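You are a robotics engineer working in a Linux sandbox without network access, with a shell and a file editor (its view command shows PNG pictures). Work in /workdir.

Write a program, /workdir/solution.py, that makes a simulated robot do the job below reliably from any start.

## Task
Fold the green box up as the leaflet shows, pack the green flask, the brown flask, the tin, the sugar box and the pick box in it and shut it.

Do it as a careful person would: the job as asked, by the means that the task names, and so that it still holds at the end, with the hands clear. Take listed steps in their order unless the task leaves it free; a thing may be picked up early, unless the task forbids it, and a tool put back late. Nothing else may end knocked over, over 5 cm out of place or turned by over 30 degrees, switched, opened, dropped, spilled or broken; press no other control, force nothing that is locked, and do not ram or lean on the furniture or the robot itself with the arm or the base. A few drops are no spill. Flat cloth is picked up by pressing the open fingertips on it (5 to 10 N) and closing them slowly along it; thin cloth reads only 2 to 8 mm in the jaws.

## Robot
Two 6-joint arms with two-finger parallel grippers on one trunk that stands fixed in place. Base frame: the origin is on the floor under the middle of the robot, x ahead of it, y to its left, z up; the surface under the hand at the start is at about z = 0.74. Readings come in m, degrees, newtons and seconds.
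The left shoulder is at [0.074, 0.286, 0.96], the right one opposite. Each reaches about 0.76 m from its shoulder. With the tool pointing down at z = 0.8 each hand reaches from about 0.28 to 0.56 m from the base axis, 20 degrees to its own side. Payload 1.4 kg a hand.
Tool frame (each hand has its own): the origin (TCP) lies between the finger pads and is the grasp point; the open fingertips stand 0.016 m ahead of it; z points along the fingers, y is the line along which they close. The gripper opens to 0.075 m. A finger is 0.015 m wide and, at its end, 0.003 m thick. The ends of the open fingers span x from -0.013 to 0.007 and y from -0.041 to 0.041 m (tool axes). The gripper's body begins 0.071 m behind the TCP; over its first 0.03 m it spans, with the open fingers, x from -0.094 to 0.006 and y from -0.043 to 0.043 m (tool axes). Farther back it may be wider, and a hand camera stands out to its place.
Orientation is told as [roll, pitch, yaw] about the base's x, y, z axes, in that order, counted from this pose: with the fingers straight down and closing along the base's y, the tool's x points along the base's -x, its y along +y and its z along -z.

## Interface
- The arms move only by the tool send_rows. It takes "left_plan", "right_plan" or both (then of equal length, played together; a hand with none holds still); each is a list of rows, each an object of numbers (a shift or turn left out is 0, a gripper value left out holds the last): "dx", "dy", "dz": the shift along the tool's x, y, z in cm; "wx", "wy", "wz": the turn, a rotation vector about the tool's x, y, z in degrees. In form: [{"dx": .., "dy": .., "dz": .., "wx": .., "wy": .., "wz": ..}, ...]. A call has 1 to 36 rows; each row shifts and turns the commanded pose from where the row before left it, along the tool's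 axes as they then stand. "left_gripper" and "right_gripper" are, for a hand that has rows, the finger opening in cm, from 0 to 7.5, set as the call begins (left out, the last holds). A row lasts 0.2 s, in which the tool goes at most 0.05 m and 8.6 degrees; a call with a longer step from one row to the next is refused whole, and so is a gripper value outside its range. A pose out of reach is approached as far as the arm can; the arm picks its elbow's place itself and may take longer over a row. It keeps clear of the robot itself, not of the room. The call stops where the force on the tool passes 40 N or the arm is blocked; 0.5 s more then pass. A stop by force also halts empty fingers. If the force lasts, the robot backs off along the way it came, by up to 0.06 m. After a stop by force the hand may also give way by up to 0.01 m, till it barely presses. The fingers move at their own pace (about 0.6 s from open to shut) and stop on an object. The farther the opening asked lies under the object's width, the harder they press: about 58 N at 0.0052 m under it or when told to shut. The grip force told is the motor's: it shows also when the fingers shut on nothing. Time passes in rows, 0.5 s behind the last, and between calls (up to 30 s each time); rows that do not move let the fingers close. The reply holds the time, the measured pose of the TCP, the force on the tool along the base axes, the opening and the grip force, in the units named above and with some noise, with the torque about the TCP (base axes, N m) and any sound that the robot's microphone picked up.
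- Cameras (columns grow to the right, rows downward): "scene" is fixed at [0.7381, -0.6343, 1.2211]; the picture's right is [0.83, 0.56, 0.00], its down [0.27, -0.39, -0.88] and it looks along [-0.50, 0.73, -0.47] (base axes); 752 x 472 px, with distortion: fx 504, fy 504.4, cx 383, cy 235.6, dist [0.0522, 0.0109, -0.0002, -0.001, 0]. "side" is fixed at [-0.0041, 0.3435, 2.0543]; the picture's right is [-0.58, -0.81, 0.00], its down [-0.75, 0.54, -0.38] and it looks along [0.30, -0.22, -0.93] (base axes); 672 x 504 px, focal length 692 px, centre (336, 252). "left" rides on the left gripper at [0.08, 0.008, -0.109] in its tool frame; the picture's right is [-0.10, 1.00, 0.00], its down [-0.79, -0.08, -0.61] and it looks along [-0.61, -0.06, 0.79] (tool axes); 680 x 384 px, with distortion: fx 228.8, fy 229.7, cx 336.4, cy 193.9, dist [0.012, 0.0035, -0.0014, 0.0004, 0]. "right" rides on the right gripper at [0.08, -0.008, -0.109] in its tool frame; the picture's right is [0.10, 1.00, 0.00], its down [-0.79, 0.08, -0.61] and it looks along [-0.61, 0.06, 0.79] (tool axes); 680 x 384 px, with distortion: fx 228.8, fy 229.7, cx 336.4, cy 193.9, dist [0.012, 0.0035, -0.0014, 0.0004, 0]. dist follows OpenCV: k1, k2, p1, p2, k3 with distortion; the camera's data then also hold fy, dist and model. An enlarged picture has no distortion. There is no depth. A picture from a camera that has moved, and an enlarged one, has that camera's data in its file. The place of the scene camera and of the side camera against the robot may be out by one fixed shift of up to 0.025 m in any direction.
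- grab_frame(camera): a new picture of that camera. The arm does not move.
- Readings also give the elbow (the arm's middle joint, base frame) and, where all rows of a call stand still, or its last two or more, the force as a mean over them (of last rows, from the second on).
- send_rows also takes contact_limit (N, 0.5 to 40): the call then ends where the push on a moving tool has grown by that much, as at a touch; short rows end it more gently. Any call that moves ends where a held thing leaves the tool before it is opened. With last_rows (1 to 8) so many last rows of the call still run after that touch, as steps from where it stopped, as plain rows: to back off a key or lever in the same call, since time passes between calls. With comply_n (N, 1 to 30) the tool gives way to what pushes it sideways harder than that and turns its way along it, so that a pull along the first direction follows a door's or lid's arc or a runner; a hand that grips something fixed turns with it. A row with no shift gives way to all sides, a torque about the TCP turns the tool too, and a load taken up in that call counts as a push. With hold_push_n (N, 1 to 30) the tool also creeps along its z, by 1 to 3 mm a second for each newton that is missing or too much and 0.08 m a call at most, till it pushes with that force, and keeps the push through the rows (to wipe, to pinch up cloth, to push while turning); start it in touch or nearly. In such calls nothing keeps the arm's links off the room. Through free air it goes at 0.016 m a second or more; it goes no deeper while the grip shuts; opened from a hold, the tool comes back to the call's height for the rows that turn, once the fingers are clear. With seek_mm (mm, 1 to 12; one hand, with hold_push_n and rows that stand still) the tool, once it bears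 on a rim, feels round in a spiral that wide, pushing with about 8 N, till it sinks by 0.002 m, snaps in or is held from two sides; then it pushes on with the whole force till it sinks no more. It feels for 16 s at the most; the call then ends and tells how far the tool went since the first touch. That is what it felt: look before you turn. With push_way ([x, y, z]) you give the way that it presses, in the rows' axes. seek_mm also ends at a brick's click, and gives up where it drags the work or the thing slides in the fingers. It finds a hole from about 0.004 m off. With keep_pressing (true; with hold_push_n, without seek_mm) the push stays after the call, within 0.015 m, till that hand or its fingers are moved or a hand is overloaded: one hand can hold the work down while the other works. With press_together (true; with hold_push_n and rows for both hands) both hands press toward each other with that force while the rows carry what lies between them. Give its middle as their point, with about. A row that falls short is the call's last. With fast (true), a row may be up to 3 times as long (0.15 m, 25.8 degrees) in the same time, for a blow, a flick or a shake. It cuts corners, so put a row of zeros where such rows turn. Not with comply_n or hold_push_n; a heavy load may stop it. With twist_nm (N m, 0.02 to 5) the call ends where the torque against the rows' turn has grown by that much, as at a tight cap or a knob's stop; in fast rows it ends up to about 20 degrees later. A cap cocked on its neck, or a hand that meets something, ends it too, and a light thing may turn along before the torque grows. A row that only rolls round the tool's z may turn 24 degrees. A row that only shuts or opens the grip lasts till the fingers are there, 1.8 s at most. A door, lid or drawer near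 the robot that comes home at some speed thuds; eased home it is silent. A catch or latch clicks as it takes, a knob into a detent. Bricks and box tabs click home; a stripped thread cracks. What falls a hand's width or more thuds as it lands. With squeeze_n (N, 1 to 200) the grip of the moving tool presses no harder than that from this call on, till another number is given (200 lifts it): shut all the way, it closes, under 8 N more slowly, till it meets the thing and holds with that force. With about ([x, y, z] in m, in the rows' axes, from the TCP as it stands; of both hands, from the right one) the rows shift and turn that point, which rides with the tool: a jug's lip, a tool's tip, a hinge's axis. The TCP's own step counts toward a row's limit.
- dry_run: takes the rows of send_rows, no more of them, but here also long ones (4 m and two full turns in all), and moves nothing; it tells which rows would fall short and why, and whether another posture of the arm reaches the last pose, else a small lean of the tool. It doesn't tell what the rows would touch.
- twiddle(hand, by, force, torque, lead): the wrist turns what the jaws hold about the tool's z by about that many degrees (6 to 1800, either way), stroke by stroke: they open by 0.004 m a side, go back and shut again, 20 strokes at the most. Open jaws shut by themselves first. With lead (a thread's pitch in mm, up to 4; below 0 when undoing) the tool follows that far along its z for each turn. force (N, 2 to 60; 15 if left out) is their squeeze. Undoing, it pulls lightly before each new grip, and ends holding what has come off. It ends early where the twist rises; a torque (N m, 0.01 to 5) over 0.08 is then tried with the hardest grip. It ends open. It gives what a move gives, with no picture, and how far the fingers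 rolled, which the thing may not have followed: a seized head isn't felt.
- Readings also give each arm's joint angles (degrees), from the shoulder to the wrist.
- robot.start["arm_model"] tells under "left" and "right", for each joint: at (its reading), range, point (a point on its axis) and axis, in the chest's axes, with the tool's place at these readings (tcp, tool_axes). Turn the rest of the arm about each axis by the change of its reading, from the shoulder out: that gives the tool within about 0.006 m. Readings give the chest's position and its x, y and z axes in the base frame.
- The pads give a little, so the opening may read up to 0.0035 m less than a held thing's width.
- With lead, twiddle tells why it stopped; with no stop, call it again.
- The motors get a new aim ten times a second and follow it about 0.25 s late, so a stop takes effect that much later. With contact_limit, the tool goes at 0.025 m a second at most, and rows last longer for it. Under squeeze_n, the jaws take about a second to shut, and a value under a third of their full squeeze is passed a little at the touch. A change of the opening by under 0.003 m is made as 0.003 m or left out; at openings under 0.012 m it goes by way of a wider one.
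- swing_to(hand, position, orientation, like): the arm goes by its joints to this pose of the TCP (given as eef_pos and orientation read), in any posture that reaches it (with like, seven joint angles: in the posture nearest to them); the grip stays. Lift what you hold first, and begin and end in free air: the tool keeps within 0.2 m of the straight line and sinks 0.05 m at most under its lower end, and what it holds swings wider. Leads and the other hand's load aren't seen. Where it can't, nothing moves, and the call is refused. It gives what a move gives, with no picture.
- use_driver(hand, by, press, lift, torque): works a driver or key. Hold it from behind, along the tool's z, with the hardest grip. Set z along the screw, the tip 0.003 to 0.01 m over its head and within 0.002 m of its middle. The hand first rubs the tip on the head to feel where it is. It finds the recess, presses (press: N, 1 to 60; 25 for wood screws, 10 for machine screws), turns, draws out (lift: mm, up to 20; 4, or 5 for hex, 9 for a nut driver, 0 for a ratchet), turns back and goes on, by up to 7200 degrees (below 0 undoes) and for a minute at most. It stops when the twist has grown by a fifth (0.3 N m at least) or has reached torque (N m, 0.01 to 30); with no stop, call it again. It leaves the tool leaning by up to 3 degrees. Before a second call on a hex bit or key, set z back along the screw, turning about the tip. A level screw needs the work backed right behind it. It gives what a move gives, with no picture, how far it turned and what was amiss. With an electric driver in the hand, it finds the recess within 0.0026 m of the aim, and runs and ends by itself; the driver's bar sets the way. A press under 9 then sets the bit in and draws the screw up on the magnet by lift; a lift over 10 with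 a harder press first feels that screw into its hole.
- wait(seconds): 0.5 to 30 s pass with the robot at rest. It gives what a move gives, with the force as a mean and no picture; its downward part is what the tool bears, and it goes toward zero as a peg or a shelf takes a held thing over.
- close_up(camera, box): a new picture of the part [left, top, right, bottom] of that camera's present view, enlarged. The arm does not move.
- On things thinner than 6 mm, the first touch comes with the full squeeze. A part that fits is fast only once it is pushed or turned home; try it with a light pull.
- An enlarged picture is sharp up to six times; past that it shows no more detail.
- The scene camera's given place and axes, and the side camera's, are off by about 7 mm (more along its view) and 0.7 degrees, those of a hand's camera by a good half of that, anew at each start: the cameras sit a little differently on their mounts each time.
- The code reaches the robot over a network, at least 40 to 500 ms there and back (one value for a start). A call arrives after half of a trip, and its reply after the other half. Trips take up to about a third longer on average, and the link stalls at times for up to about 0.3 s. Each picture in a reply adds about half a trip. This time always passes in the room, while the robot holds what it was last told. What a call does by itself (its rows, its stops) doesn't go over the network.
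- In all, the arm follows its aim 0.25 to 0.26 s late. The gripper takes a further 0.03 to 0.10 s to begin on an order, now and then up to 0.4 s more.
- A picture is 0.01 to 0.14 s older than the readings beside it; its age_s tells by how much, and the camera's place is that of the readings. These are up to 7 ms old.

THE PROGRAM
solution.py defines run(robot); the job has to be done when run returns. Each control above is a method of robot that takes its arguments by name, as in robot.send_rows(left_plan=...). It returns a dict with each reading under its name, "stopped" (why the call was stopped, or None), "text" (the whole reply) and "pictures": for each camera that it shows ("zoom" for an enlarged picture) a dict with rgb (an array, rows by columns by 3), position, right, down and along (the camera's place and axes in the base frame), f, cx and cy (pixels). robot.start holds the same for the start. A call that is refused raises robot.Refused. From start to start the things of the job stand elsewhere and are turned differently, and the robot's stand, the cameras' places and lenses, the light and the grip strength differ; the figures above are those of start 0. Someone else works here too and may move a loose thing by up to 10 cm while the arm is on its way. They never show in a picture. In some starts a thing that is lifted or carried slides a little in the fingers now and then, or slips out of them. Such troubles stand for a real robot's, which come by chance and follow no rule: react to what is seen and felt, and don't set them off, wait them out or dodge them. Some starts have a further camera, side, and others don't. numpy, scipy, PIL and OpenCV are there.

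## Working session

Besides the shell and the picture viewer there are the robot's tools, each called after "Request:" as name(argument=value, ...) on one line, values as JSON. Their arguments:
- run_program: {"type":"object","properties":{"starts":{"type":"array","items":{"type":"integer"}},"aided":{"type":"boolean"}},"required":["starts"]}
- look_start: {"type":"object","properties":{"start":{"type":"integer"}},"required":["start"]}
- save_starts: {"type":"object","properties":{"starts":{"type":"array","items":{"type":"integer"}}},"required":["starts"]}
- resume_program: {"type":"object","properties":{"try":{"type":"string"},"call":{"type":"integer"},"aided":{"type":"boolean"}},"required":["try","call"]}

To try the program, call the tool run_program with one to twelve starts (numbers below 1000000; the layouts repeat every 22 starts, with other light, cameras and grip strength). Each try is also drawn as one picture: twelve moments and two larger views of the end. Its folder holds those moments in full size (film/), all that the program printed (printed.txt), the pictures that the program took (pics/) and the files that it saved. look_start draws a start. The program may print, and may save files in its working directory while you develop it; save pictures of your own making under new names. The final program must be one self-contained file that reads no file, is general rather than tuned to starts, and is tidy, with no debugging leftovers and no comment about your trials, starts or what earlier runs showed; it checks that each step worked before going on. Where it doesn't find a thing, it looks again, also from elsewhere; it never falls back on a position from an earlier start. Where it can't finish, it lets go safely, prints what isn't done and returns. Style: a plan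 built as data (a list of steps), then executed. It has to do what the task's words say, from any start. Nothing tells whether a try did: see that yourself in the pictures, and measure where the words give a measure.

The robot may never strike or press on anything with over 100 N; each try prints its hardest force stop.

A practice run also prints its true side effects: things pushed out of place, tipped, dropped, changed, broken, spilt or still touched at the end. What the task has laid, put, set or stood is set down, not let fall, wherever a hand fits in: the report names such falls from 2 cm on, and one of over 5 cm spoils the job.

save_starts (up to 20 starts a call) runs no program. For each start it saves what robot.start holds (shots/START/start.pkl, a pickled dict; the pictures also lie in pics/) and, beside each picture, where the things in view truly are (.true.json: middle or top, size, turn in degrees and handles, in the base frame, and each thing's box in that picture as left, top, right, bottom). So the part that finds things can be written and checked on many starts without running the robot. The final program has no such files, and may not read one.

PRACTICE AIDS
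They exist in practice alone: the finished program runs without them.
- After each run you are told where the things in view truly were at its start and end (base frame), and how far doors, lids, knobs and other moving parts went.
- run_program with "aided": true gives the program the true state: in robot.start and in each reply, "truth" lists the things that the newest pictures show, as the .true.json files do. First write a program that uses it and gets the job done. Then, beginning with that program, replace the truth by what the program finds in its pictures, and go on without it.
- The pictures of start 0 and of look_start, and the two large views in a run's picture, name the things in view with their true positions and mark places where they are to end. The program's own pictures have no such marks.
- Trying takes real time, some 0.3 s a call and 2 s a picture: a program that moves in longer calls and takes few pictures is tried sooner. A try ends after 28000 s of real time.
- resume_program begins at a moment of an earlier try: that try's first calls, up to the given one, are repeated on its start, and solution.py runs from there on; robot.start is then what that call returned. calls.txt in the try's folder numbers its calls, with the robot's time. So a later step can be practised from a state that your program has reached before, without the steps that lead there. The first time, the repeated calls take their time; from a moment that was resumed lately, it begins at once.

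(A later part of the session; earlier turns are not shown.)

```bash
cd /workdir && ls dev runs | head -120 && wc -l dev/*.py
```

```text
dev:
core.py
e1.py
e2.py
e3.py
e4.py
e5.py
e6.py
exp.py
hands.py
job.py
kin.py
lib.py
mk.sh
mock.py
model.py
p1.py
plan.py
v.py

runs:
002_start0
003_start0
004_start12
005_start19
006_start19
007_start0
008_start0
009_start0
010_start0
011_start0
012_start0
013_start0
014_start0
015_start0
016_start0
017_start0
018_start0
019_start0
020_start0
021_start0
022_start0
023_start0
023_start12
023_start19
024_start0
025_start0
026_start0
027_start0
028_start0
029_start0
030_start0
031_start0
032_start0
033_start0
034_start0
035_start0
036_start0
037_start0
038_start0
039_start0
040_start0
041_start0
042_start0
043_start0
043_start10
043_start5
043_start7
044_start0
045_start0
046_start0
047_start0
048_start0
049_start0
050_start0
051_start0
  114 dev/core.py
    7 dev/e1.py
   24 dev/e2.py
   15 dev/e3.py
   14 dev/e4.py
   14 dev/e5.py
    8 dev/e6.py
   39 dev/exp.py
  117 dev/hands.py
  116 dev/job.py
   74 dev/kin.py
   19 dev/lib.py
   44 dev/mock.py
  118 dev/model.py
   14 dev/p1.py
   60 dev/plan.py
    8 dev/v.py
  805 total
```

```bash
cd /workdir && cat dev/job.py
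```

```text
def lean_pose(h, p, tilt, spin=0, lean=0):
    e = unit((np.asarray(p) - [.06, .3 if h == "left" else -.3, 0]) * [1, 1, 0])
    return tip_pose(rot(np.cross(e, UP), tilt) @ rot(e, lean) @ rot(UP, spin) @ tool(-UP, -e), p)
PARK = {"left": tip_pose(attitude(200), (.3, .45, .92)), "right": tip_pose(attitude(180), (.33, -.3, .95))}
class Crease:
    """A panel's hinge as it lies in the room, at a place along it."""
    def __init__(self, F, name, along):
        parent, at, axis, _ = PANELS[name]; R = F[parent][:3, :3]
        a = np.array([*axis, 0.]); d = np.cross(UP, a); c = np.array([*at, 0]) / 1000
        self.length = ((OUTLINE[name] - c) @ d).max()
        self.at = apply(F[parent], np.where(a != 0, along, c)); self.flat, self.up, self.axis = R @ d, R @ UP, R @ a
    def out(self, angle): return rot(self.axis, angle) @ self.flat
    def inward(self, angle): return rot(self.axis, angle) @ self.up
def touching(R, p, push):
    """The pose in which the end of the shut fingers touches p, pushing that way."""
    y, x = abs(R[:, 1] @ push), abs(R[:, 0] @ push)
    return tip_pose(R, p - push * (.003 * y + .006 * x))
class Job(Hands):
    def __init__(self, robot):
        super().__init__(robot); self.angles = {}
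    def see_flat(self, h):
        pic = self.picture(h, "cal"); C = self.camera(h)
        X, _ = find_blank(pic, C, self.B)
        if X is None: return
        C2, n, total = fit_camera(pic, frames(self.B, {}), self.B @ X, reaches=(6, 4, 3))
        if n > 60 and n > .55 * total: self.arm[h].learn(self.q(h), C2)
        if n < .55 * total: print("cal", h, n, total, np.round((C2 @ inv(self.arm[h].mount()) - C @ inv(self.arm[h].mount()))[:3, 3] * 1000))
    def find(self):
        P = self.robot.start["pictures"]; self.fixed = {c: P[c] for c in ("scene", "side") if c in P}
        flat = frames(np.eye(4), {})
        X = {c: fit_camera(P[c], flat, find_blank(P[c], cam_pose(P[c]))[0], reaches=(6, 4, 3))[0] for c in ("left", "scene")}
        B = level(cam_pose(P["scene"]) @ inv(X["scene"])); tip = (B @ X["left"] @ inv(cam_mount("left")))[:3, 3]
        B[:2, 3] += (read_pose(self.r, "left")[:3, 3] - tip)[:2]; self.B = B
        self.arm["left"].learn(self.q("left"), B @ X["left"])
    def calibrate(self, h, views):
        for u, v, z, spin, lean, tilt in views:
            self.go(**{h: Way(lean_pose(h, apply(self.B, (u, v, z)), tilt, spin, lean), free=True, rest=1)}); self.see_flat(h)
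    def drag(self, to, press=20):
        G = tip_pose(attitude(180), (0, -.05, .0014)); down = -press * UP
        pull = down + press * .5 * unit((to @ G - self.B @ G)[:3, 3])
        self.go(self.over("left", shifted(self.B @ G, .01 * UP)) + [Way(self.B @ G, speed=.03), Way(None, down, rest=1)], grips={"left": .075})
        self.go([Way(None, pull), Way(to @ G, pull, .06, rest=1), Way(None, down), Way(None), Way(shifted(to @ G, .06 * UP))]); self.B = to
    def hold(self, h, at, att, force=20):
        T = self.B @ tip_pose(attitude(*att), (*at, .0014))
        self.go(**{h: self.over(h, shifted(T, .012 * UP)) + [Way(T, speed=.03), Way(None, -force * UP, rest=1)]}, grips={h: 0})
    def park(self, h):
        self.go(**{h: self.over(h, PARK[h])[:3]})
    def pinch(self, h, name, along, att, peak=40, press=20, push=9, squeeze=10, length=None, height=.09, dwell=0, slide=0, behind=.009):
        """Takes the flat panel between its edge and its crease and rolls it up a little."""
        c = Crease(frames(self.B, self.angles), name, along); R = self.B[:3, :3] @ attitude(*att); L = length or c.length
        s = np.sign(R[:, 1] @ c.flat); w = L + behind; wide = min(.075, w + .011); down = -press * UP - c.flat * push
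        def at(roll, w, back, z=0): return tip_pose(rot(c.axis, roll) @ R, c.at - c.flat * back + UP * (THICK / 2 + z), -s * w / 2)
        def bear(k, w): return (0, -s * k * w / 2, TIP[2])
        self.go(**{h: self.over(h, at(-3, wide, behind - slide, .012), height) + [Way(None)]}, grips={h: wide}, squeeze_n=200); self.settle(h); self.show(h, "hover", [name])
        if slide: self.go(**{h: Way(at(-3, wide, behind, .006), -c.flat * 2, .05)}); self.show(h, "slid", [name])
        self.go(**{h: [Way(at(-3, wide, behind), speed=.025), Way(None, -8 * UP, at=bear(.3, wide)), Way(None, down, at=bear(.3, wide))]}); self.show(h, "press", [name])
        self.go(**{h: Way(at(-3.5, w, behind), down, rest=6, at=bear(.45, w))}, grips={h: w - .009}, squeeze_n=squeeze); self.show(h, "close %.0f" % self.r[h + "_gripper_force"], [name])
        self.go(**{h: [Way(at(r, w, behind), down, at=bear(1, w)) for r in np.linspace(-3, peak, 8)]}, grips={h: L - .009}); self.show(h, "roll %.0f" % self.r[h + "_gripper_force"], [name, "top"])
        if dwell: self.take(self.robot.wait(seconds=dwell)); self.show(h, "held %.0f" % self.r[h + "_gripper_force"], [name])
        held = self.width(h) > L - .0075
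        self.go(**{h: [Way(None, at=bear(1, w)), Way(at(peak, w, behind, .01)), Way(at(peak / 2, w, behind, .03)), Way(at(0, w, behind, .04))]}, grips={h: .075}, squeeze_n=200); self.show(h, "off", [name])
        self.angles[name] = 15
    def sweep(self, h, name, along, att, angles, need=3.5, cap=7, extra=0, length=None, height=.09, w=.075, only=None, dwell=8, stay=False, clear=.009, firm=0):
        """Pushes the raised panel round its crease with the inside of one finger."""
        c = Crease(frames(self.B, self.angles), name, along); R = self.B[:3, :3] @ attitude(*att); start = self.angles[name]; L = length or c.length
        y = np.sign(R[:, 1] @ c.flat) * w / 2 if w else -np.sign(R[:, 1] @ c.flat) * .003; tip = (0, y, TIP[2]); depth = min(.013, L * np.sin(np.radians(start)))
        def at(a, gap=0):
            if a < 89: return tip_pose(R, c.at + c.out(a) * L + c.flat * (gap + .001) - UP * depth, y)
            return tip_pose(R, c.at + c.out(a) * (L - .012) - c.inward(a) * (THICK / 2 + gap), y)
        def force(a, f): return c.inward(a) * f * min(1, .2 + (a - start) / 50) - c.out(a) * np.interp(a, (45, 80), (3.5, 0))
        self.go(**{h: self.over(h, shifted(at(start, clear), .012 * UP), height)}, grips={h: w}); self.settle(h)
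        ways = [Way(at(start, clear), speed=.04), Way(at(start), force(start, need), .03, at=tip)]; last = start
        for end in angles:
            self.go(**{h: ways + [Way(at(a), force(a, need), .05, at=tip) for a in np.linspace(last, end, int((end - last) / 15) + 2)[1:]]}); last = end; ways = []
            self.show(h, "sweep %d" % end, only or [name])
            if end >= 90: need = np.clip(self.felt(h) @ c.inward(end) + (extra if end == angles[-2] else 0), 1, cap)
        if stay: return
        if firm:
            def level(ways):
                self.go(**{h: ways + [Way(at(firm - 3), c.inward(163) * 8, .03, rest=1, at=tip)]})
                return apply(self.now(h), tip)[2]
            top = level([]); self.show(h, "light", only or [name, name + " front ear"])
            for f in (22, 26, 29, 31, 33, 33):
                sunk = top - level([Way(at(firm), c.inward(163) * f, .03, rest=3, at=tip)]); self.show(h, "firm %d sunk %.1f" % (f, sunk * 1000), only or [name, name + " front ear"])
                if sunk > (L - .012) * (np.sin(np.radians(139)) - np.sin(np.radians(firm))): break
            last = firm
        self.take(self.robot.wait(seconds=dwell)); self.show(h, 'dwelt', only or [name, name + " front ear"])
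        back = np.linspace(last, 90, 4)[1:]
        self.go(**{h: [Way(at(a, .002), force(a, need) * (a - 90) / (last - 90), .06, at=tip) for a in back] + [Way(at(90, .015)), Way(shifted(at(90, .015), .04 * UP))]}); self.show(h, "free", only or [name, name + " front ear"])
        self.angles[name] = last * .57
    def turn_ear(self, h, name, peak=140, lean=90):
        """Takes the ear between the fingers and turns it in about its crease."""
        side = name.split()[0]; s = 1 if side == "far" else -1
        c = Crease(frames(self.B, {side: lean}), name, s * .1354); start = self.angles.get(name, 0); down = -np.sign(c.axis[2]) * c.axis
        def at(a, z=0): return tip_pose(tool(down, s * c.out(a)), c.at + c.out(a) * (.037 + s * .009) - down * z)
        self.go(**{h: self.over(h, at(start, .035))}, grips={h: .035}); self.settle(h)
        self.go(**{h: Way(at(start), speed=.05)}); self.go(grips={h: .004}); self.show(h, "fork", [name, side])
        self.go(**{h: [Way(at(a)) for a in np.linspace(start, peak, 11)[1:]]}); self.show(h, "turned", [name, side])
        self.take(self.robot.wait(seconds=5)); self.show(h, "dwelt", [name, side])
        self.go(**{h: [Way(at(a)) for a in np.linspace(peak, 80, 6)[1:]]})
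        self.go(**{h: [Way(None), Way(at(80, .05))]}, grips={h: .014}); self.show(h, "free", [name, side])
        self.angles[name] = peak - 60
    def roll_in(self, h, along=-.02):
        """Holds the upright front wall with one finger and rolls the inner wall down with the other."""
        R = self.B[:3, :3] @ attitude(180); u, v = self.B[:3, 0], self.B[:3, 1]; N = ["front", "top", "inner", "far", "far front ear", "near", "near front ear"]
        def at(roll, w, z, push=0, down=0, k=1, lean=4): return Way(tip_pose(rot(u, -roll) @ R, apply(self.B, (along, .0832 + z * np.radians(lean), z)), w / 2), -v * push - UP * down, .04, at=(0, k * w / 2, TIP[2]))
        self.go(**{h: at(45, .075, .049, 2.5)}); self.show(h, "rolled", N)
        for w in (.062, .05, .038): self.go(**{h: at(45, w, .049, 2.5)}, grips={h: w})
        self.show(h, "over", N)
        self.go(**{h: at(20, .038, .046, 1.5, 3, -1)}); self.show(h, "20", N)
        self.go(**{h: at(0, .038, .043, 0, 4, -1)}); self.show(h, "down", N)
        for w, z in ((.031, .03), (.024, .018)):
            self.go(**{h: at(0, w, z, 0, 4, -1)}, grips={h: w}); self.show(h, "w%d" % (w * 1000), N)
        self.go(**{h: at(0, .015, .016, 0, 2, -1)}, grips={h: .015}); self.show(h, "w15", N)
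        self.go(**{h: [at(0, .009, .016, lean=0), Way(None, rest=2)]}, grips={h: 0}, squeeze_n=15); self.show(h, "sq15", N)
        self.go(**{h: Way(None, rest=3)}, grips={h: 0}, squeeze_n=30); self.show(h, "sq30", N)
```

```bash
cd /workdir && cat dev/hands.py
```

```text
import re
from collections import namedtuple
TIP = np.array([0, 0, .016])
UP = np.array([0, 0, 1.])
Way = namedtuple("Way", "pose force speed free rest at", defaults=((0, 0, 0), .1, False, 0, TIP))
class Trouble(Exception):
    pass
def attitude(az, a=0, b=0):
    """Fingers down, the camera toward the azimuth az, the hand's top leaning by a toward x and by b toward y."""
    return Rot.from_rotvec(np.radians([-b, a, 0])).as_matrix() @ tool(-UP, rot(UP, az)[:, 0])
def tip_pose(R, p, y=0, x=0):
    return pose(R, np.asarray(p, float) - R @ (x, y, TIP[2]))
def shifted(T, d):
    return pose(p=d) @ T
class Hands:
    """Moves the hands along true poses, making up for the joints' friction and give."""
    def __init__(self, robot):
        self.robot = robot; self.r = robot.start; self.log = []
        self.arm = {h: Arm(h) for h in HANDS}
        self.cmd, self.aim, self.lead, self.force = {}, {}, {}, {}
        for h in HANDS: self.resync(h)
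    def resync(self, h):
        self.cmd[h] = read_pose(self.r, h); self.aim[h] = self.q(h); self.lead[h] = np.zeros(6); self.force[h] = np.r_[0, 0, 0, TIP]
    def q(self, h): return ik(h, read_pose(self.r, h))[0]
    def now(self, h): return self.arm[h].true_pose(self.q(h))
    def goal(self, h): return self.arm[h].true_pose(self.aim[h])
    def camera(self, h): return self.now(h) @ self.arm[h].mount()
    def width(self, h): return self.r[h + "_gripper_width"]
    def felt(self, h):
        """The force that the fingers exert, as the give of the joints tells it."""
        q = self.q(h); T, P, A = fk(h, q, True); trail, sag = friction(h, q, self.force[h]); w = 1 / np.radians(trail)
        give = np.radians(ik(h, self.cmd[h])[0] - q - self.lead[h] * trail + sag)
        return np.linalg.lstsq(np.cross(A, apply(T, self.force[h][3:]) - P) * (w / STIFFNESS)[:, None], give * w, rcond=None)[0]
    def take(self, r, tag=""):
        if "left_eef_pos" in r: self.r = r
        self.log.append({**self.r, **r, "tag": tag, "pictures": dict(r["pictures"]), "T": {h: self.now(h) for h in HANDS}, "goal": {h: self.goal(h) for h in HANDS}, "aim": dict(self.aim), "lead": dict(self.lead), "cmd": dict(self.cmd), "force": dict(self.force), "mount": {h: self.arm[h].mount() for h in HANDS}, "B": getattr(self, "B", None), "angles": dict(getattr(self, "angles", {}))})
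        return r
    def picture(self, cam, tag=""):
        return self.take(self.robot.grab_frame(camera=cam), tag)["pictures"][cam]
    def track(self, h, ways):
        """Per row, the joints' aim and the force to exert."""
        rows = [(self.aim[h], self.force[h])]; last = self.goal(h)
        for w in [ways] if isinstance(ways, Way) else ways:
            to = last if w.pose is None else w.pose; q0, f0 = rows[-1]
            if w.free:
                q1, margin = self.arm[h].joints_for(to)
                n = int(np.abs((q1 - q0) / [4, 4, 5, 6, 6, 8]).max()) + 1
                part = [(q, margin) for q in np.linspace(q0, q1, n + 1)[1:]]
            else:
                D = inv(last) @ to
                n = int(max(np.linalg.norm(D[:3, 3]) / w.speed, np.linalg.norm(rotvec(D[:3, :3])) / 35, np.linalg.norm(w.force - f0[:3]) / 35) / .2) + 1
                part = [self.arm[h].joints_for(blend(last, to, (k + 1) / n)) for k in range(n)]
            if min(m for _, m in part) < -3: raise Trouble("the %s hand does not reach so far %s" % (h, np.round(min(part, key=lambda p: p[1])[0])))
            rows += [(q, f0 + (np.r_[w.force, w.at] - f0) * (k + 1) / n) for k, (q, _) in enumerate(part)]
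            rows += rows[-1:] * w.rest; last = to
        return rows[1:]
    def go(self, left=None, right=None, grips=None, tag="", **options):
        grips = grips or {}
        ways = {h: w for h, w in (("left", left), ("right", right)) if w is not None}
        tracks = {h: self.track(h, w) for h, w in ways.items()}
        for h in grips: tracks.setdefault(h, [(self.aim[h], self.force[h])])
        aims = {h: [] for h in tracks}; count = max(map(len, tracks.values()))
        for h, rows in tracks.items():
            rows = rows + rows[-1:] * (count - len(rows))
            for (q, force), (after, _) in zip(rows, rows[1:] + rows[-1:]):
                self.lead[h] = np.clip(self.lead[h] + 6 * (q - self.aim[h]), -1, 1)
                self.aim[h], self.force[h] = q, force
                aims[h].append(self.command(h, (after - q) / .2))
        return self.send(aims, grips, tag, **options)
    def command(self, h, rate=0):
        trail, sag = friction(h, self.aim[h], self.force[h])
        q = self.aim[h] + self.lead[h] * trail - sag + strain(h, self.aim[h], self.force[h]) + LATER * rate
        return fk(h, np.clip(q, LIM[:, 0] + .3, LIM[:, 1] - .3))
    def send(self, aims, grips, tag, **options):
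        fine = {h: [] for h in aims}; last = dict(self.cmd)
        for row in zip(*aims.values()):
            steps = [inv(last[h]) @ T for h, T in zip(aims, row)]
            n = int(max(max(np.linalg.norm(D[:3, 3]) / .048, np.linalg.norm(rotvec(D[:3, :3])) / 8.4) for D in steps)) + 1
            for h, T in zip(aims, row):
                fine[h] += [blend(last[h], T, (k + 1) / n) for k in range(n)]; last[h] = T
        count = len(fine[h])
        for first in range(0, count, 36):
            args = {h + "_gripper": float(np.clip(w * 100, 0, 7.5)) for h, w in grips.items()}
            for h in fine:
                args[h + "_plan"] = []
                for T in fine[h][first:first + 36]:
                    D = inv(self.cmd[h]) @ T; self.cmd[h] = T
                    args[h + "_plan"].append(dict(zip(("dx", "dy", "dz", "wx", "wy", "wz"), map(float, [*D[:3, 3] * 100, *rotvec(D[:3, :3])]))))
            r = self.take(self.robot.send_rows(**args, **options), tag)
            if r["stopped"] and "left the tool" in r["stopped"]:
                done = first + int(re.search(r"row (\d+)", r["stopped"]).group(1)) - 1
                rest = {h: fine[h][done:] if h in fine else [self.cmd[h]] * (count - done) for h in HANDS}
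                self.cmd = {h: read_pose(r, h) for h in HANDS}
                return self.send({h: [blend(self.cmd[h], rest[h][0], t) for t in (.3, .6)] + rest[h] for h in HANDS}, grips, tag, **options)
            why = r["stopped"] or next((line for line in r["text"].splitlines() if "out of reach" in line), None)
            if why:
                for h in HANDS if r["stopped"] else fine: self.resync(h)
                raise Trouble(why)
        return r
    def settle(self, h, tol=.0025, rounds=2):
        """Works off what the friction has left of the way."""
        for _ in range(rounds):
            if np.linalg.norm(self.now(h)[:3, 3] - self.goal(h)[:3, 3]) < tol: return
            e = self.aim[h] - self.q(h); lead = self.lead[h] + e / friction(h, self.aim[h], self.force[h])[0]
            self.lead[h] = np.where(np.abs(e) < .1, self.lead[h], np.where(e * self.lead[h] > 0, lead, np.sign(e) * .75))
            self.send({h: [self.command(h)] * 2}, {}, "settle")
    def eased(self, h, T):
        """T, leaning about the fingertips toward the shoulder as far as the arm needs."""
        tip = apply(T, TIP); axis = np.cross(tip - self.arm[h].foot[:3, 3], UP)
        for lean in range(0, 60, 2):
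            E = tip_pose(rot(axis, lean) @ T[:3, :3], tip); q = self.arm[h].joints_for(E)[0]
            if q[2] > 38: break
        return E
    def over(self, h, T, height=.09):
        """The ways up from where the hand is, across at that height over the table and down to T."""
        def high(T): return self.eased(h, shifted(T, UP * max(0, TABLE + height - apply(T, TIP)[2])))
        return [Way(None), Way(high(self.goal(h))), Way(high(T), free=True), Way(T, speed=.08)]
```

```bash
cd /workdir && cat dev/core.py dev/kin.py
```

```text
def rays(pic, xy):
    K = np.array([[pic["f"], 0, pic["cx"]], [0, pic.get("fy", pic["f"]), pic["cy"]], [0, 0, 1]])
    n = cv2.undistortPoints(np.asarray(xy, float).reshape(-1, 1, 2), K, np.array(pic.get("dist", (0,) * 5), float))[:, 0]
    return np.column_stack([n, np.ones(len(n))])
def green_mask(rgb):
    f = cv2.GaussianBlur(rgb.astype(np.float32), (0, 0), 1)
    r, g, b = f[..., 0], f[..., 1], f[..., 2]
    return (g > 1.14 * r + 2) & (g > 1.04 * b + 2) & (g > 30)
def _flat_distance():
    m = np.zeros((800, 1000), np.uint8)
    for poly in OUTLINE.values():
        cv2.fillPoly(m, [np.round((poly[:, 1::-1] * 1000 + [550, 400]) * 16).astype(np.int32)], 1, shift=4)
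    m = cv2.morphologyEx(m, cv2.MORPH_CLOSE, np.ones((7, 7), np.uint8))
    return (cv2.distanceTransform(1 - m, cv2.DIST_L2, 5) - cv2.distanceTransform(m, cv2.DIST_L2, 5)) / 1000
FLAT_DISTANCE = _flat_distance()
def flat_distance(P):
    return ndimage.map_coordinates(FLAT_DISTANCE, (P[:, :2] * 1000 + [400, 550]).T, order=1, mode="nearest")
def find_blank(pic, C, guess=None):
    """Pose of the camera in the frame of the flat blank, and the share of the green border that fits."""
    m = cv2.morphologyEx(green_mask(pic["rgb"]).astype(np.uint8), cv2.MORPH_CLOSE, np.ones((5, 5), np.uint8))
    n, lab, stats, _ = cv2.connectedComponentsWithStats(m)
    if n < 2: return None, 0
    m = (lab == 1 + stats[1:, 4].argmax()).astype(np.uint8)
    xy = max(cv2.findContours(m, cv2.RETR_EXTERNAL, cv2.CHAIN_APPROX_NONE)[0], key=len)[:, 0]
    H, W = m.shape; lum = pic["rgb"].mean(2)
    dark = cv2.morphologyEx(((lum < .62 * np.median(lum[m > 0])) & (m == 0)).astype(np.uint8), cv2.MORPH_OPEN, np.ones((6, 6), np.uint8))
    dark = cv2.dilate(dark, np.ones((9, 9), np.uint8))
    xy = xy[(xy[:, 0] > 2) & (xy[:, 0] < W - 3) & (xy[:, 1] > 2) & (xy[:, 1] < H - 3) & (dark[xy[:, 1], xy[:, 0]] == 0)]
    if len(xy) < 80: return None, 0
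    D = rays(pic, xy[::max(1, len(xy) // 250)]); body = np.argwhere(m > 0)[:, ::-1]; Din = rays(pic, body[::max(1, len(body) // 150)])
    def on_card(X, D):
        d = D @ X[:3, :3].T
        return X[:3, 3] + d * ((THICK / 2 - X[2, 3]) / np.minimum(d[:, 2], -.03))[:, None]
    if guess is None:
        X = pose(p=(0, 0, -TABLE)) @ C; P = on_card(X, D); mid = (np.percentile(P, 3, 0) + np.percentile(P, 97, 0)) / 2
        seeds = [pose(p=(0, dv, 0)) @ pose(rot((0, 0, 1), -a)) @ pose(p=-mid * [1, 1, 0]) @ X for a in range(0, 360, 30) for dv in (-.13, -.065, 0)]
    else:
        seeds = [inv(guess) @ C]
    best = (None, -1)
    for X0 in seeds:
        def place(x): return pose(rot((0, 0, 1), x[2]), (x[0], x[1], 0)) @ nudge(X0, np.r_[0, 0, 0, np.radians(x[3:6])]) + pose(np.zeros((3, 3)), (0, 0, x[6])) - np.diag([0, 0, 0, 1])
        def res(x):
            X = place(x)
            return np.r_[flat_distance(on_card(X, D)), np.maximum(flat_distance(on_card(X, Din)), 0), x[3:6] * .001, x[6] * .3]
        x = np.zeros(7)
        for scale in (.03, .01, .004):
            x = least_squares(res, x, loss="cauchy", f_scale=scale, x_scale=[.01, .01, 2, 2, 2, 2, .01], diff_step=None, max_nfev=15).x
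        r = res(x); score = np.mean(np.abs(r[:len(D)]) < .003) - np.mean(r[len(D):-4] > .003)
        if score > best[1]: best = (place(x), score)
    return best
def level(B):
    return pose(rot((0, 0, 1), np.degrees(np.arctan2(B[1, 0] - B[0, 1], B[0, 0] + B[1, 1]))), (B[0, 3], B[1, 3], TABLE + THICK / 2))
def cam_mount(h):
    s = 1 if h == "left" else -1
    return pose(tool((-.61, -.06 * s, .79), (-.0977 * s, .9952, 0)), (.08, .008 * s, -.109))
def gravity_load(h, q):
    T, P, A = fk(h, q, True); mass = (1.5, 1, .5, .9)
    at = ((P[1] + P[2]) / 2, (P[2] + P[3]) / 2, (P[3] + P[4]) / 2, P[4] + T[:3, 2] * .05)
    return T, P, A, np.array([0] + [sum(A[j] @ np.cross(at[k] - P[j], (0, 0, -9.81 * mass[k])) for k in range(j - 1, 4)) for j in range(1, 5)] + [0])
SAG = np.array([0, .09, .13, .35, .7, 0])
STIFFNESS = np.array([80, 80, 80, 10, 10, 10])
def strain(h, q, load):
    """How far the joints' aim must lie beyond q to exert load: a force (base axes) and its torque arm (tool axes)."""
    T, P, A = fk(h, q, True)
    return np.degrees(np.cross(A, apply(T, load[3:]) - P) @ load[:3] / STIFFNESS)
def friction(h, q, load):
    """By how many degrees each joint trails its aim, and by how many it sags."""
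    weight = gravity_load(h, q)[3]; net = weight - np.radians(strain(h, q, load)) * STIFFNESS
    return np.array([.35, .15, .15, .7, .65, .6]) + np.abs(net) * [.15, .15, .19, 1, 1, 0], weight * [0, .03, .06, 0, 0, 0]
LATER = np.array([0, 0, 0, .09, .09, .09])
class Arm:
    """What is known of one arm: where its hand truly is for given joint readings."""
    SIGMA = np.r_[2, 2, 2, 5, 2, 2, 20, 20, 12, .4, .4, 4, 4, 4, .5, .5, .5]
    def __init__(self, name):
        self.name = name; self.x = np.zeros(17); self.seen = []; self.local = None
        self.foot = pose(p=(.06, .3 if name == "left" else -.3, .92))
    def rigid(self, q, x, sag=None):
        sag = gravity_load(self.name, q)[3] * SAG if sag is None else sag
        return nudge(self.foot, np.r_[x[6:9] / 1000, np.radians(x[9:11]), 0]) @ inv(self.foot) @ fk(self.name, q + x[:6] + sag)
    def mount(self, x=None):
        x = self.x if x is None else x
        return nudge(cam_mount(self.name), np.r_[x[11:14] / 1000, np.radians(x[14:17])])
    @staticmethod
    def kernel(A, B):
        d = (((A[:, None] - B[None]) / [35, 25, 25, 50, 70, 200]) ** 2).sum(-1)
        return np.exp(-d / 2)
    def true_pose(self, q):
        T = self.rigid(q, self.x)
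        if self.local is None: return T
        d = (self.kernel(q[None], self.local[0]) @ self.local[1])[0]
        return pose(Rot.from_rotvec(np.radians(d[3:])).as_matrix() @ T[:3, :3], T[:3, 3] + d[:3] / 1000)
    def joints_for(self, T):
        G = T
        for _ in range(5):
            q, margin = ik(self.name, G); N = self.true_pose(q); F = fk(self.name, q)
            G = pose(T[:3, :3] @ N[:3, :3].T @ F[:3, :3], F[:3, 3] + T[:3, 3] - N[:3, 3])
        return ik(self.name, G)
    def learn(self, q, C):
        self.seen.append((q, C, gravity_load(self.name, q)[3] * SAG))
        Q = np.array([s[0] for s in self.seen]); K = self.kernel(Q, Q); I = np.eye(len(Q))
        Ks = [K * s ** 2 + I * n ** 2 for s, n in ((5, .8), (2, .8), (1.5, .8), (.2, .2), (.2, .2), (.2, .2))]
        white = [np.linalg.inv(np.linalg.cholesky(k)) for k in Ks]
        def errors(x):
            M = inv(self.mount(x)); out = []
            for q, C, sag in self.seen:
                T, N = C @ M, self.rigid(q, x, sag)
                out.append(np.r_[(T[:3, 3] - N[:3, 3]) * 1000, rotvec(T[:3, :3] @ N[:3, :3].T)])
            return np.array(out)
        def res(x):
            E = errors(x)
            return np.concatenate([w @ E[:, i] for i, w in enumerate(white)] + [x / self.SIGMA])
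        self.x = least_squares(res, self.x, max_nfev=3).x
        E = errors(self.x); S = (5, 2, 1.5, .2, .2, .2)
        self.local = Q, np.column_stack([S[i] ** 2 * np.linalg.solve(Ks[i], E[:, i]) for i in range(6)])
import numpy as np, cv2, time, pickle
from scipy import ndimage
from scipy.optimize import least_squares
from scipy.spatial.transform import Rotation as Rot
np.set_printoptions(precision=4, suppress=True, linewidth=170)
HANDS = ("left", "right")
DOWN = np.diag([-1.0, 1.0, -1.0])
def unit(v):
    v = np.asarray(v, float); return v / np.linalg.norm(v)
def rot(axis, deg):
    return cv2.Rodrigues(unit(axis) * np.radians(deg))[0]
def pose(R=np.eye(3), p=(0, 0, 0)):
    T = np.eye(4); T[:3, :3] = R; T[:3, 3] = p; return T
def inv(T):
    return pose(T[:3, :3].T, -T[:3, :3].T @ T[:3, 3])
def apply(T, p):
    return np.asarray(p, float) @ T[:3, :3].T + T[:3, 3]
def rotvec(R):
    return np.degrees(Rot.from_matrix(R).as_rotvec())
def rpy(o):
    return Rot.from_euler("xyz", o, degrees=True).as_matrix() @ DOWN
def read_pose(r, h):
    return pose(rpy(r[h + "_orientation"]), r[h + "_eef_pos"])
def blend(A, B, t):
    w = Rot.from_matrix(A[:3, :3].T @ B[:3, :3]).as_rotvec()
    return pose(A[:3, :3] @ Rot.from_rotvec(w * t).as_matrix(), A[:3, 3] * (1 - t) + B[:3, 3] * t)
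LIM = np.array([[-148, 173], [-88, 118], [2, 175], [-88, 88], [2, 178], [-118, 118.]])
def chain(h):
    s = 1 if h == "left" else -1
    P = np.array([[.06, .3*s, .96], [.08, .3*s, .96], [.08, .3*s, 1.224], [.02, .3*s, 1.469], [.02, .3*s, 1.543], [.02, .3*s, 1.543]])
    A = np.array([[0, 0, -s], [0, 1, 0], [0, 1, 0], [0, 1, 0], [-s, 0, 0], [0, 1, 0.]])
    T = pose(np.array([[1, 0, 0], [0, 0, s], [0, -s, 0.]]).T, [.064, .1337*s, 1.543])
    return P, A, T
def fk(h, q, full=False):
    P, A, T = chain(h); M = np.eye(4); pts = []; ax = []
    for p, a, t in zip(P, A, q):
        pts.append(apply(M, p)); ax.append(M[:3, :3] @ a)
        R = rot(a, t); M = M @ pose(R, p - R @ p)
    return (M @ T, np.array(pts), np.array(ax)) if full else M @ T
def ik(h, T):
    s = 1 if h == "left" else -1
    x, z = T[:3, 0], T[:3, 2]
    W = T[:3, 3] - .044 * x - .1663 * z - [.06, .3 * s, .96]
    az = np.arctan2(W[1], W[0]); e = np.array([np.cos(az), np.sin(az), 0]); n = np.array([-e[1], e[0], 0])
    phi = np.arctan2(z @ e, z[2])
    if phi < -1: phi += 2*np.pi
    q5 = np.degrees(np.arccos(np.clip(-s * (z @ n), -1, 1)))
    r, hh = W @ e - .02 - .074 * np.sin(phi), W[2] - .074 * np.cos(phi)
    l1, l2 = .264, np.hypot(.06, .245); d = np.hypot(r, hh)
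    c = (d*d - l1*l1 - l2*l2) / (2*l1*l2)
    b = np.arccos(np.clip(c, -1, 1))
    q2 = np.arctan2(r, hh) - np.arctan2(l2*np.sin(b), l1 + l2*np.cos(b))
    q3 = b + np.arctan2(.06, .245)
    a5 = np.cos(phi) * e - np.sin(phi) * np.array([0, 0, 1.])
    q6 = np.degrees(np.arctan2(np.cross(a5, x) @ (-s * z), a5 @ x))
    q = np.array([-s*np.degrees(az), np.degrees(q2), np.degrees(q3), np.degrees(phi - q2 - q3), q5, q6])
    margin = min((q - LIM[:, 0]).min(), (LIM[:, 1] - q).min(), (l1 + l2 - d) * 1000)
    return q, margin
def joints(r, h):
    return np.delete(r[h + "_joint angles"], 2)
def tool(z, x):
    z = unit(z); x = np.asarray(x, float); x = unit(x - z * (x @ z))
    return np.column_stack([x, np.cross(z, x), z])
def cam_pose(pic):
    R = np.column_stack([pic["right"], pic["down"], pic["along"]])
    U, _, V = np.linalg.svd(R)
    return pose(U @ V, pic["position"])
def project(pic, P, C=None):
    Q = apply(inv(cam_pose(pic) if C is None else C), P)
    z = np.maximum(Q[..., 2], 1e-4); x, y = Q[..., 0] / z, Q[..., 1] / z
    k1, k2, p1, p2, k3 = pic.get("dist", (0,) * 5)
    r = np.minimum(x*x + y*y, 9); k = 1 + r * (k1 + r * (k2 + r * k3))
    x, y = x*k + 2*p1*x*y + p2*(r + 2*x*x), y*k + p1*(r + 2*y*y) + 2*p2*x*y
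    return np.stack([pic["f"] * x + pic["cx"], pic.get("fy", pic["f"]) * y + pic["cy"]], -1)
```

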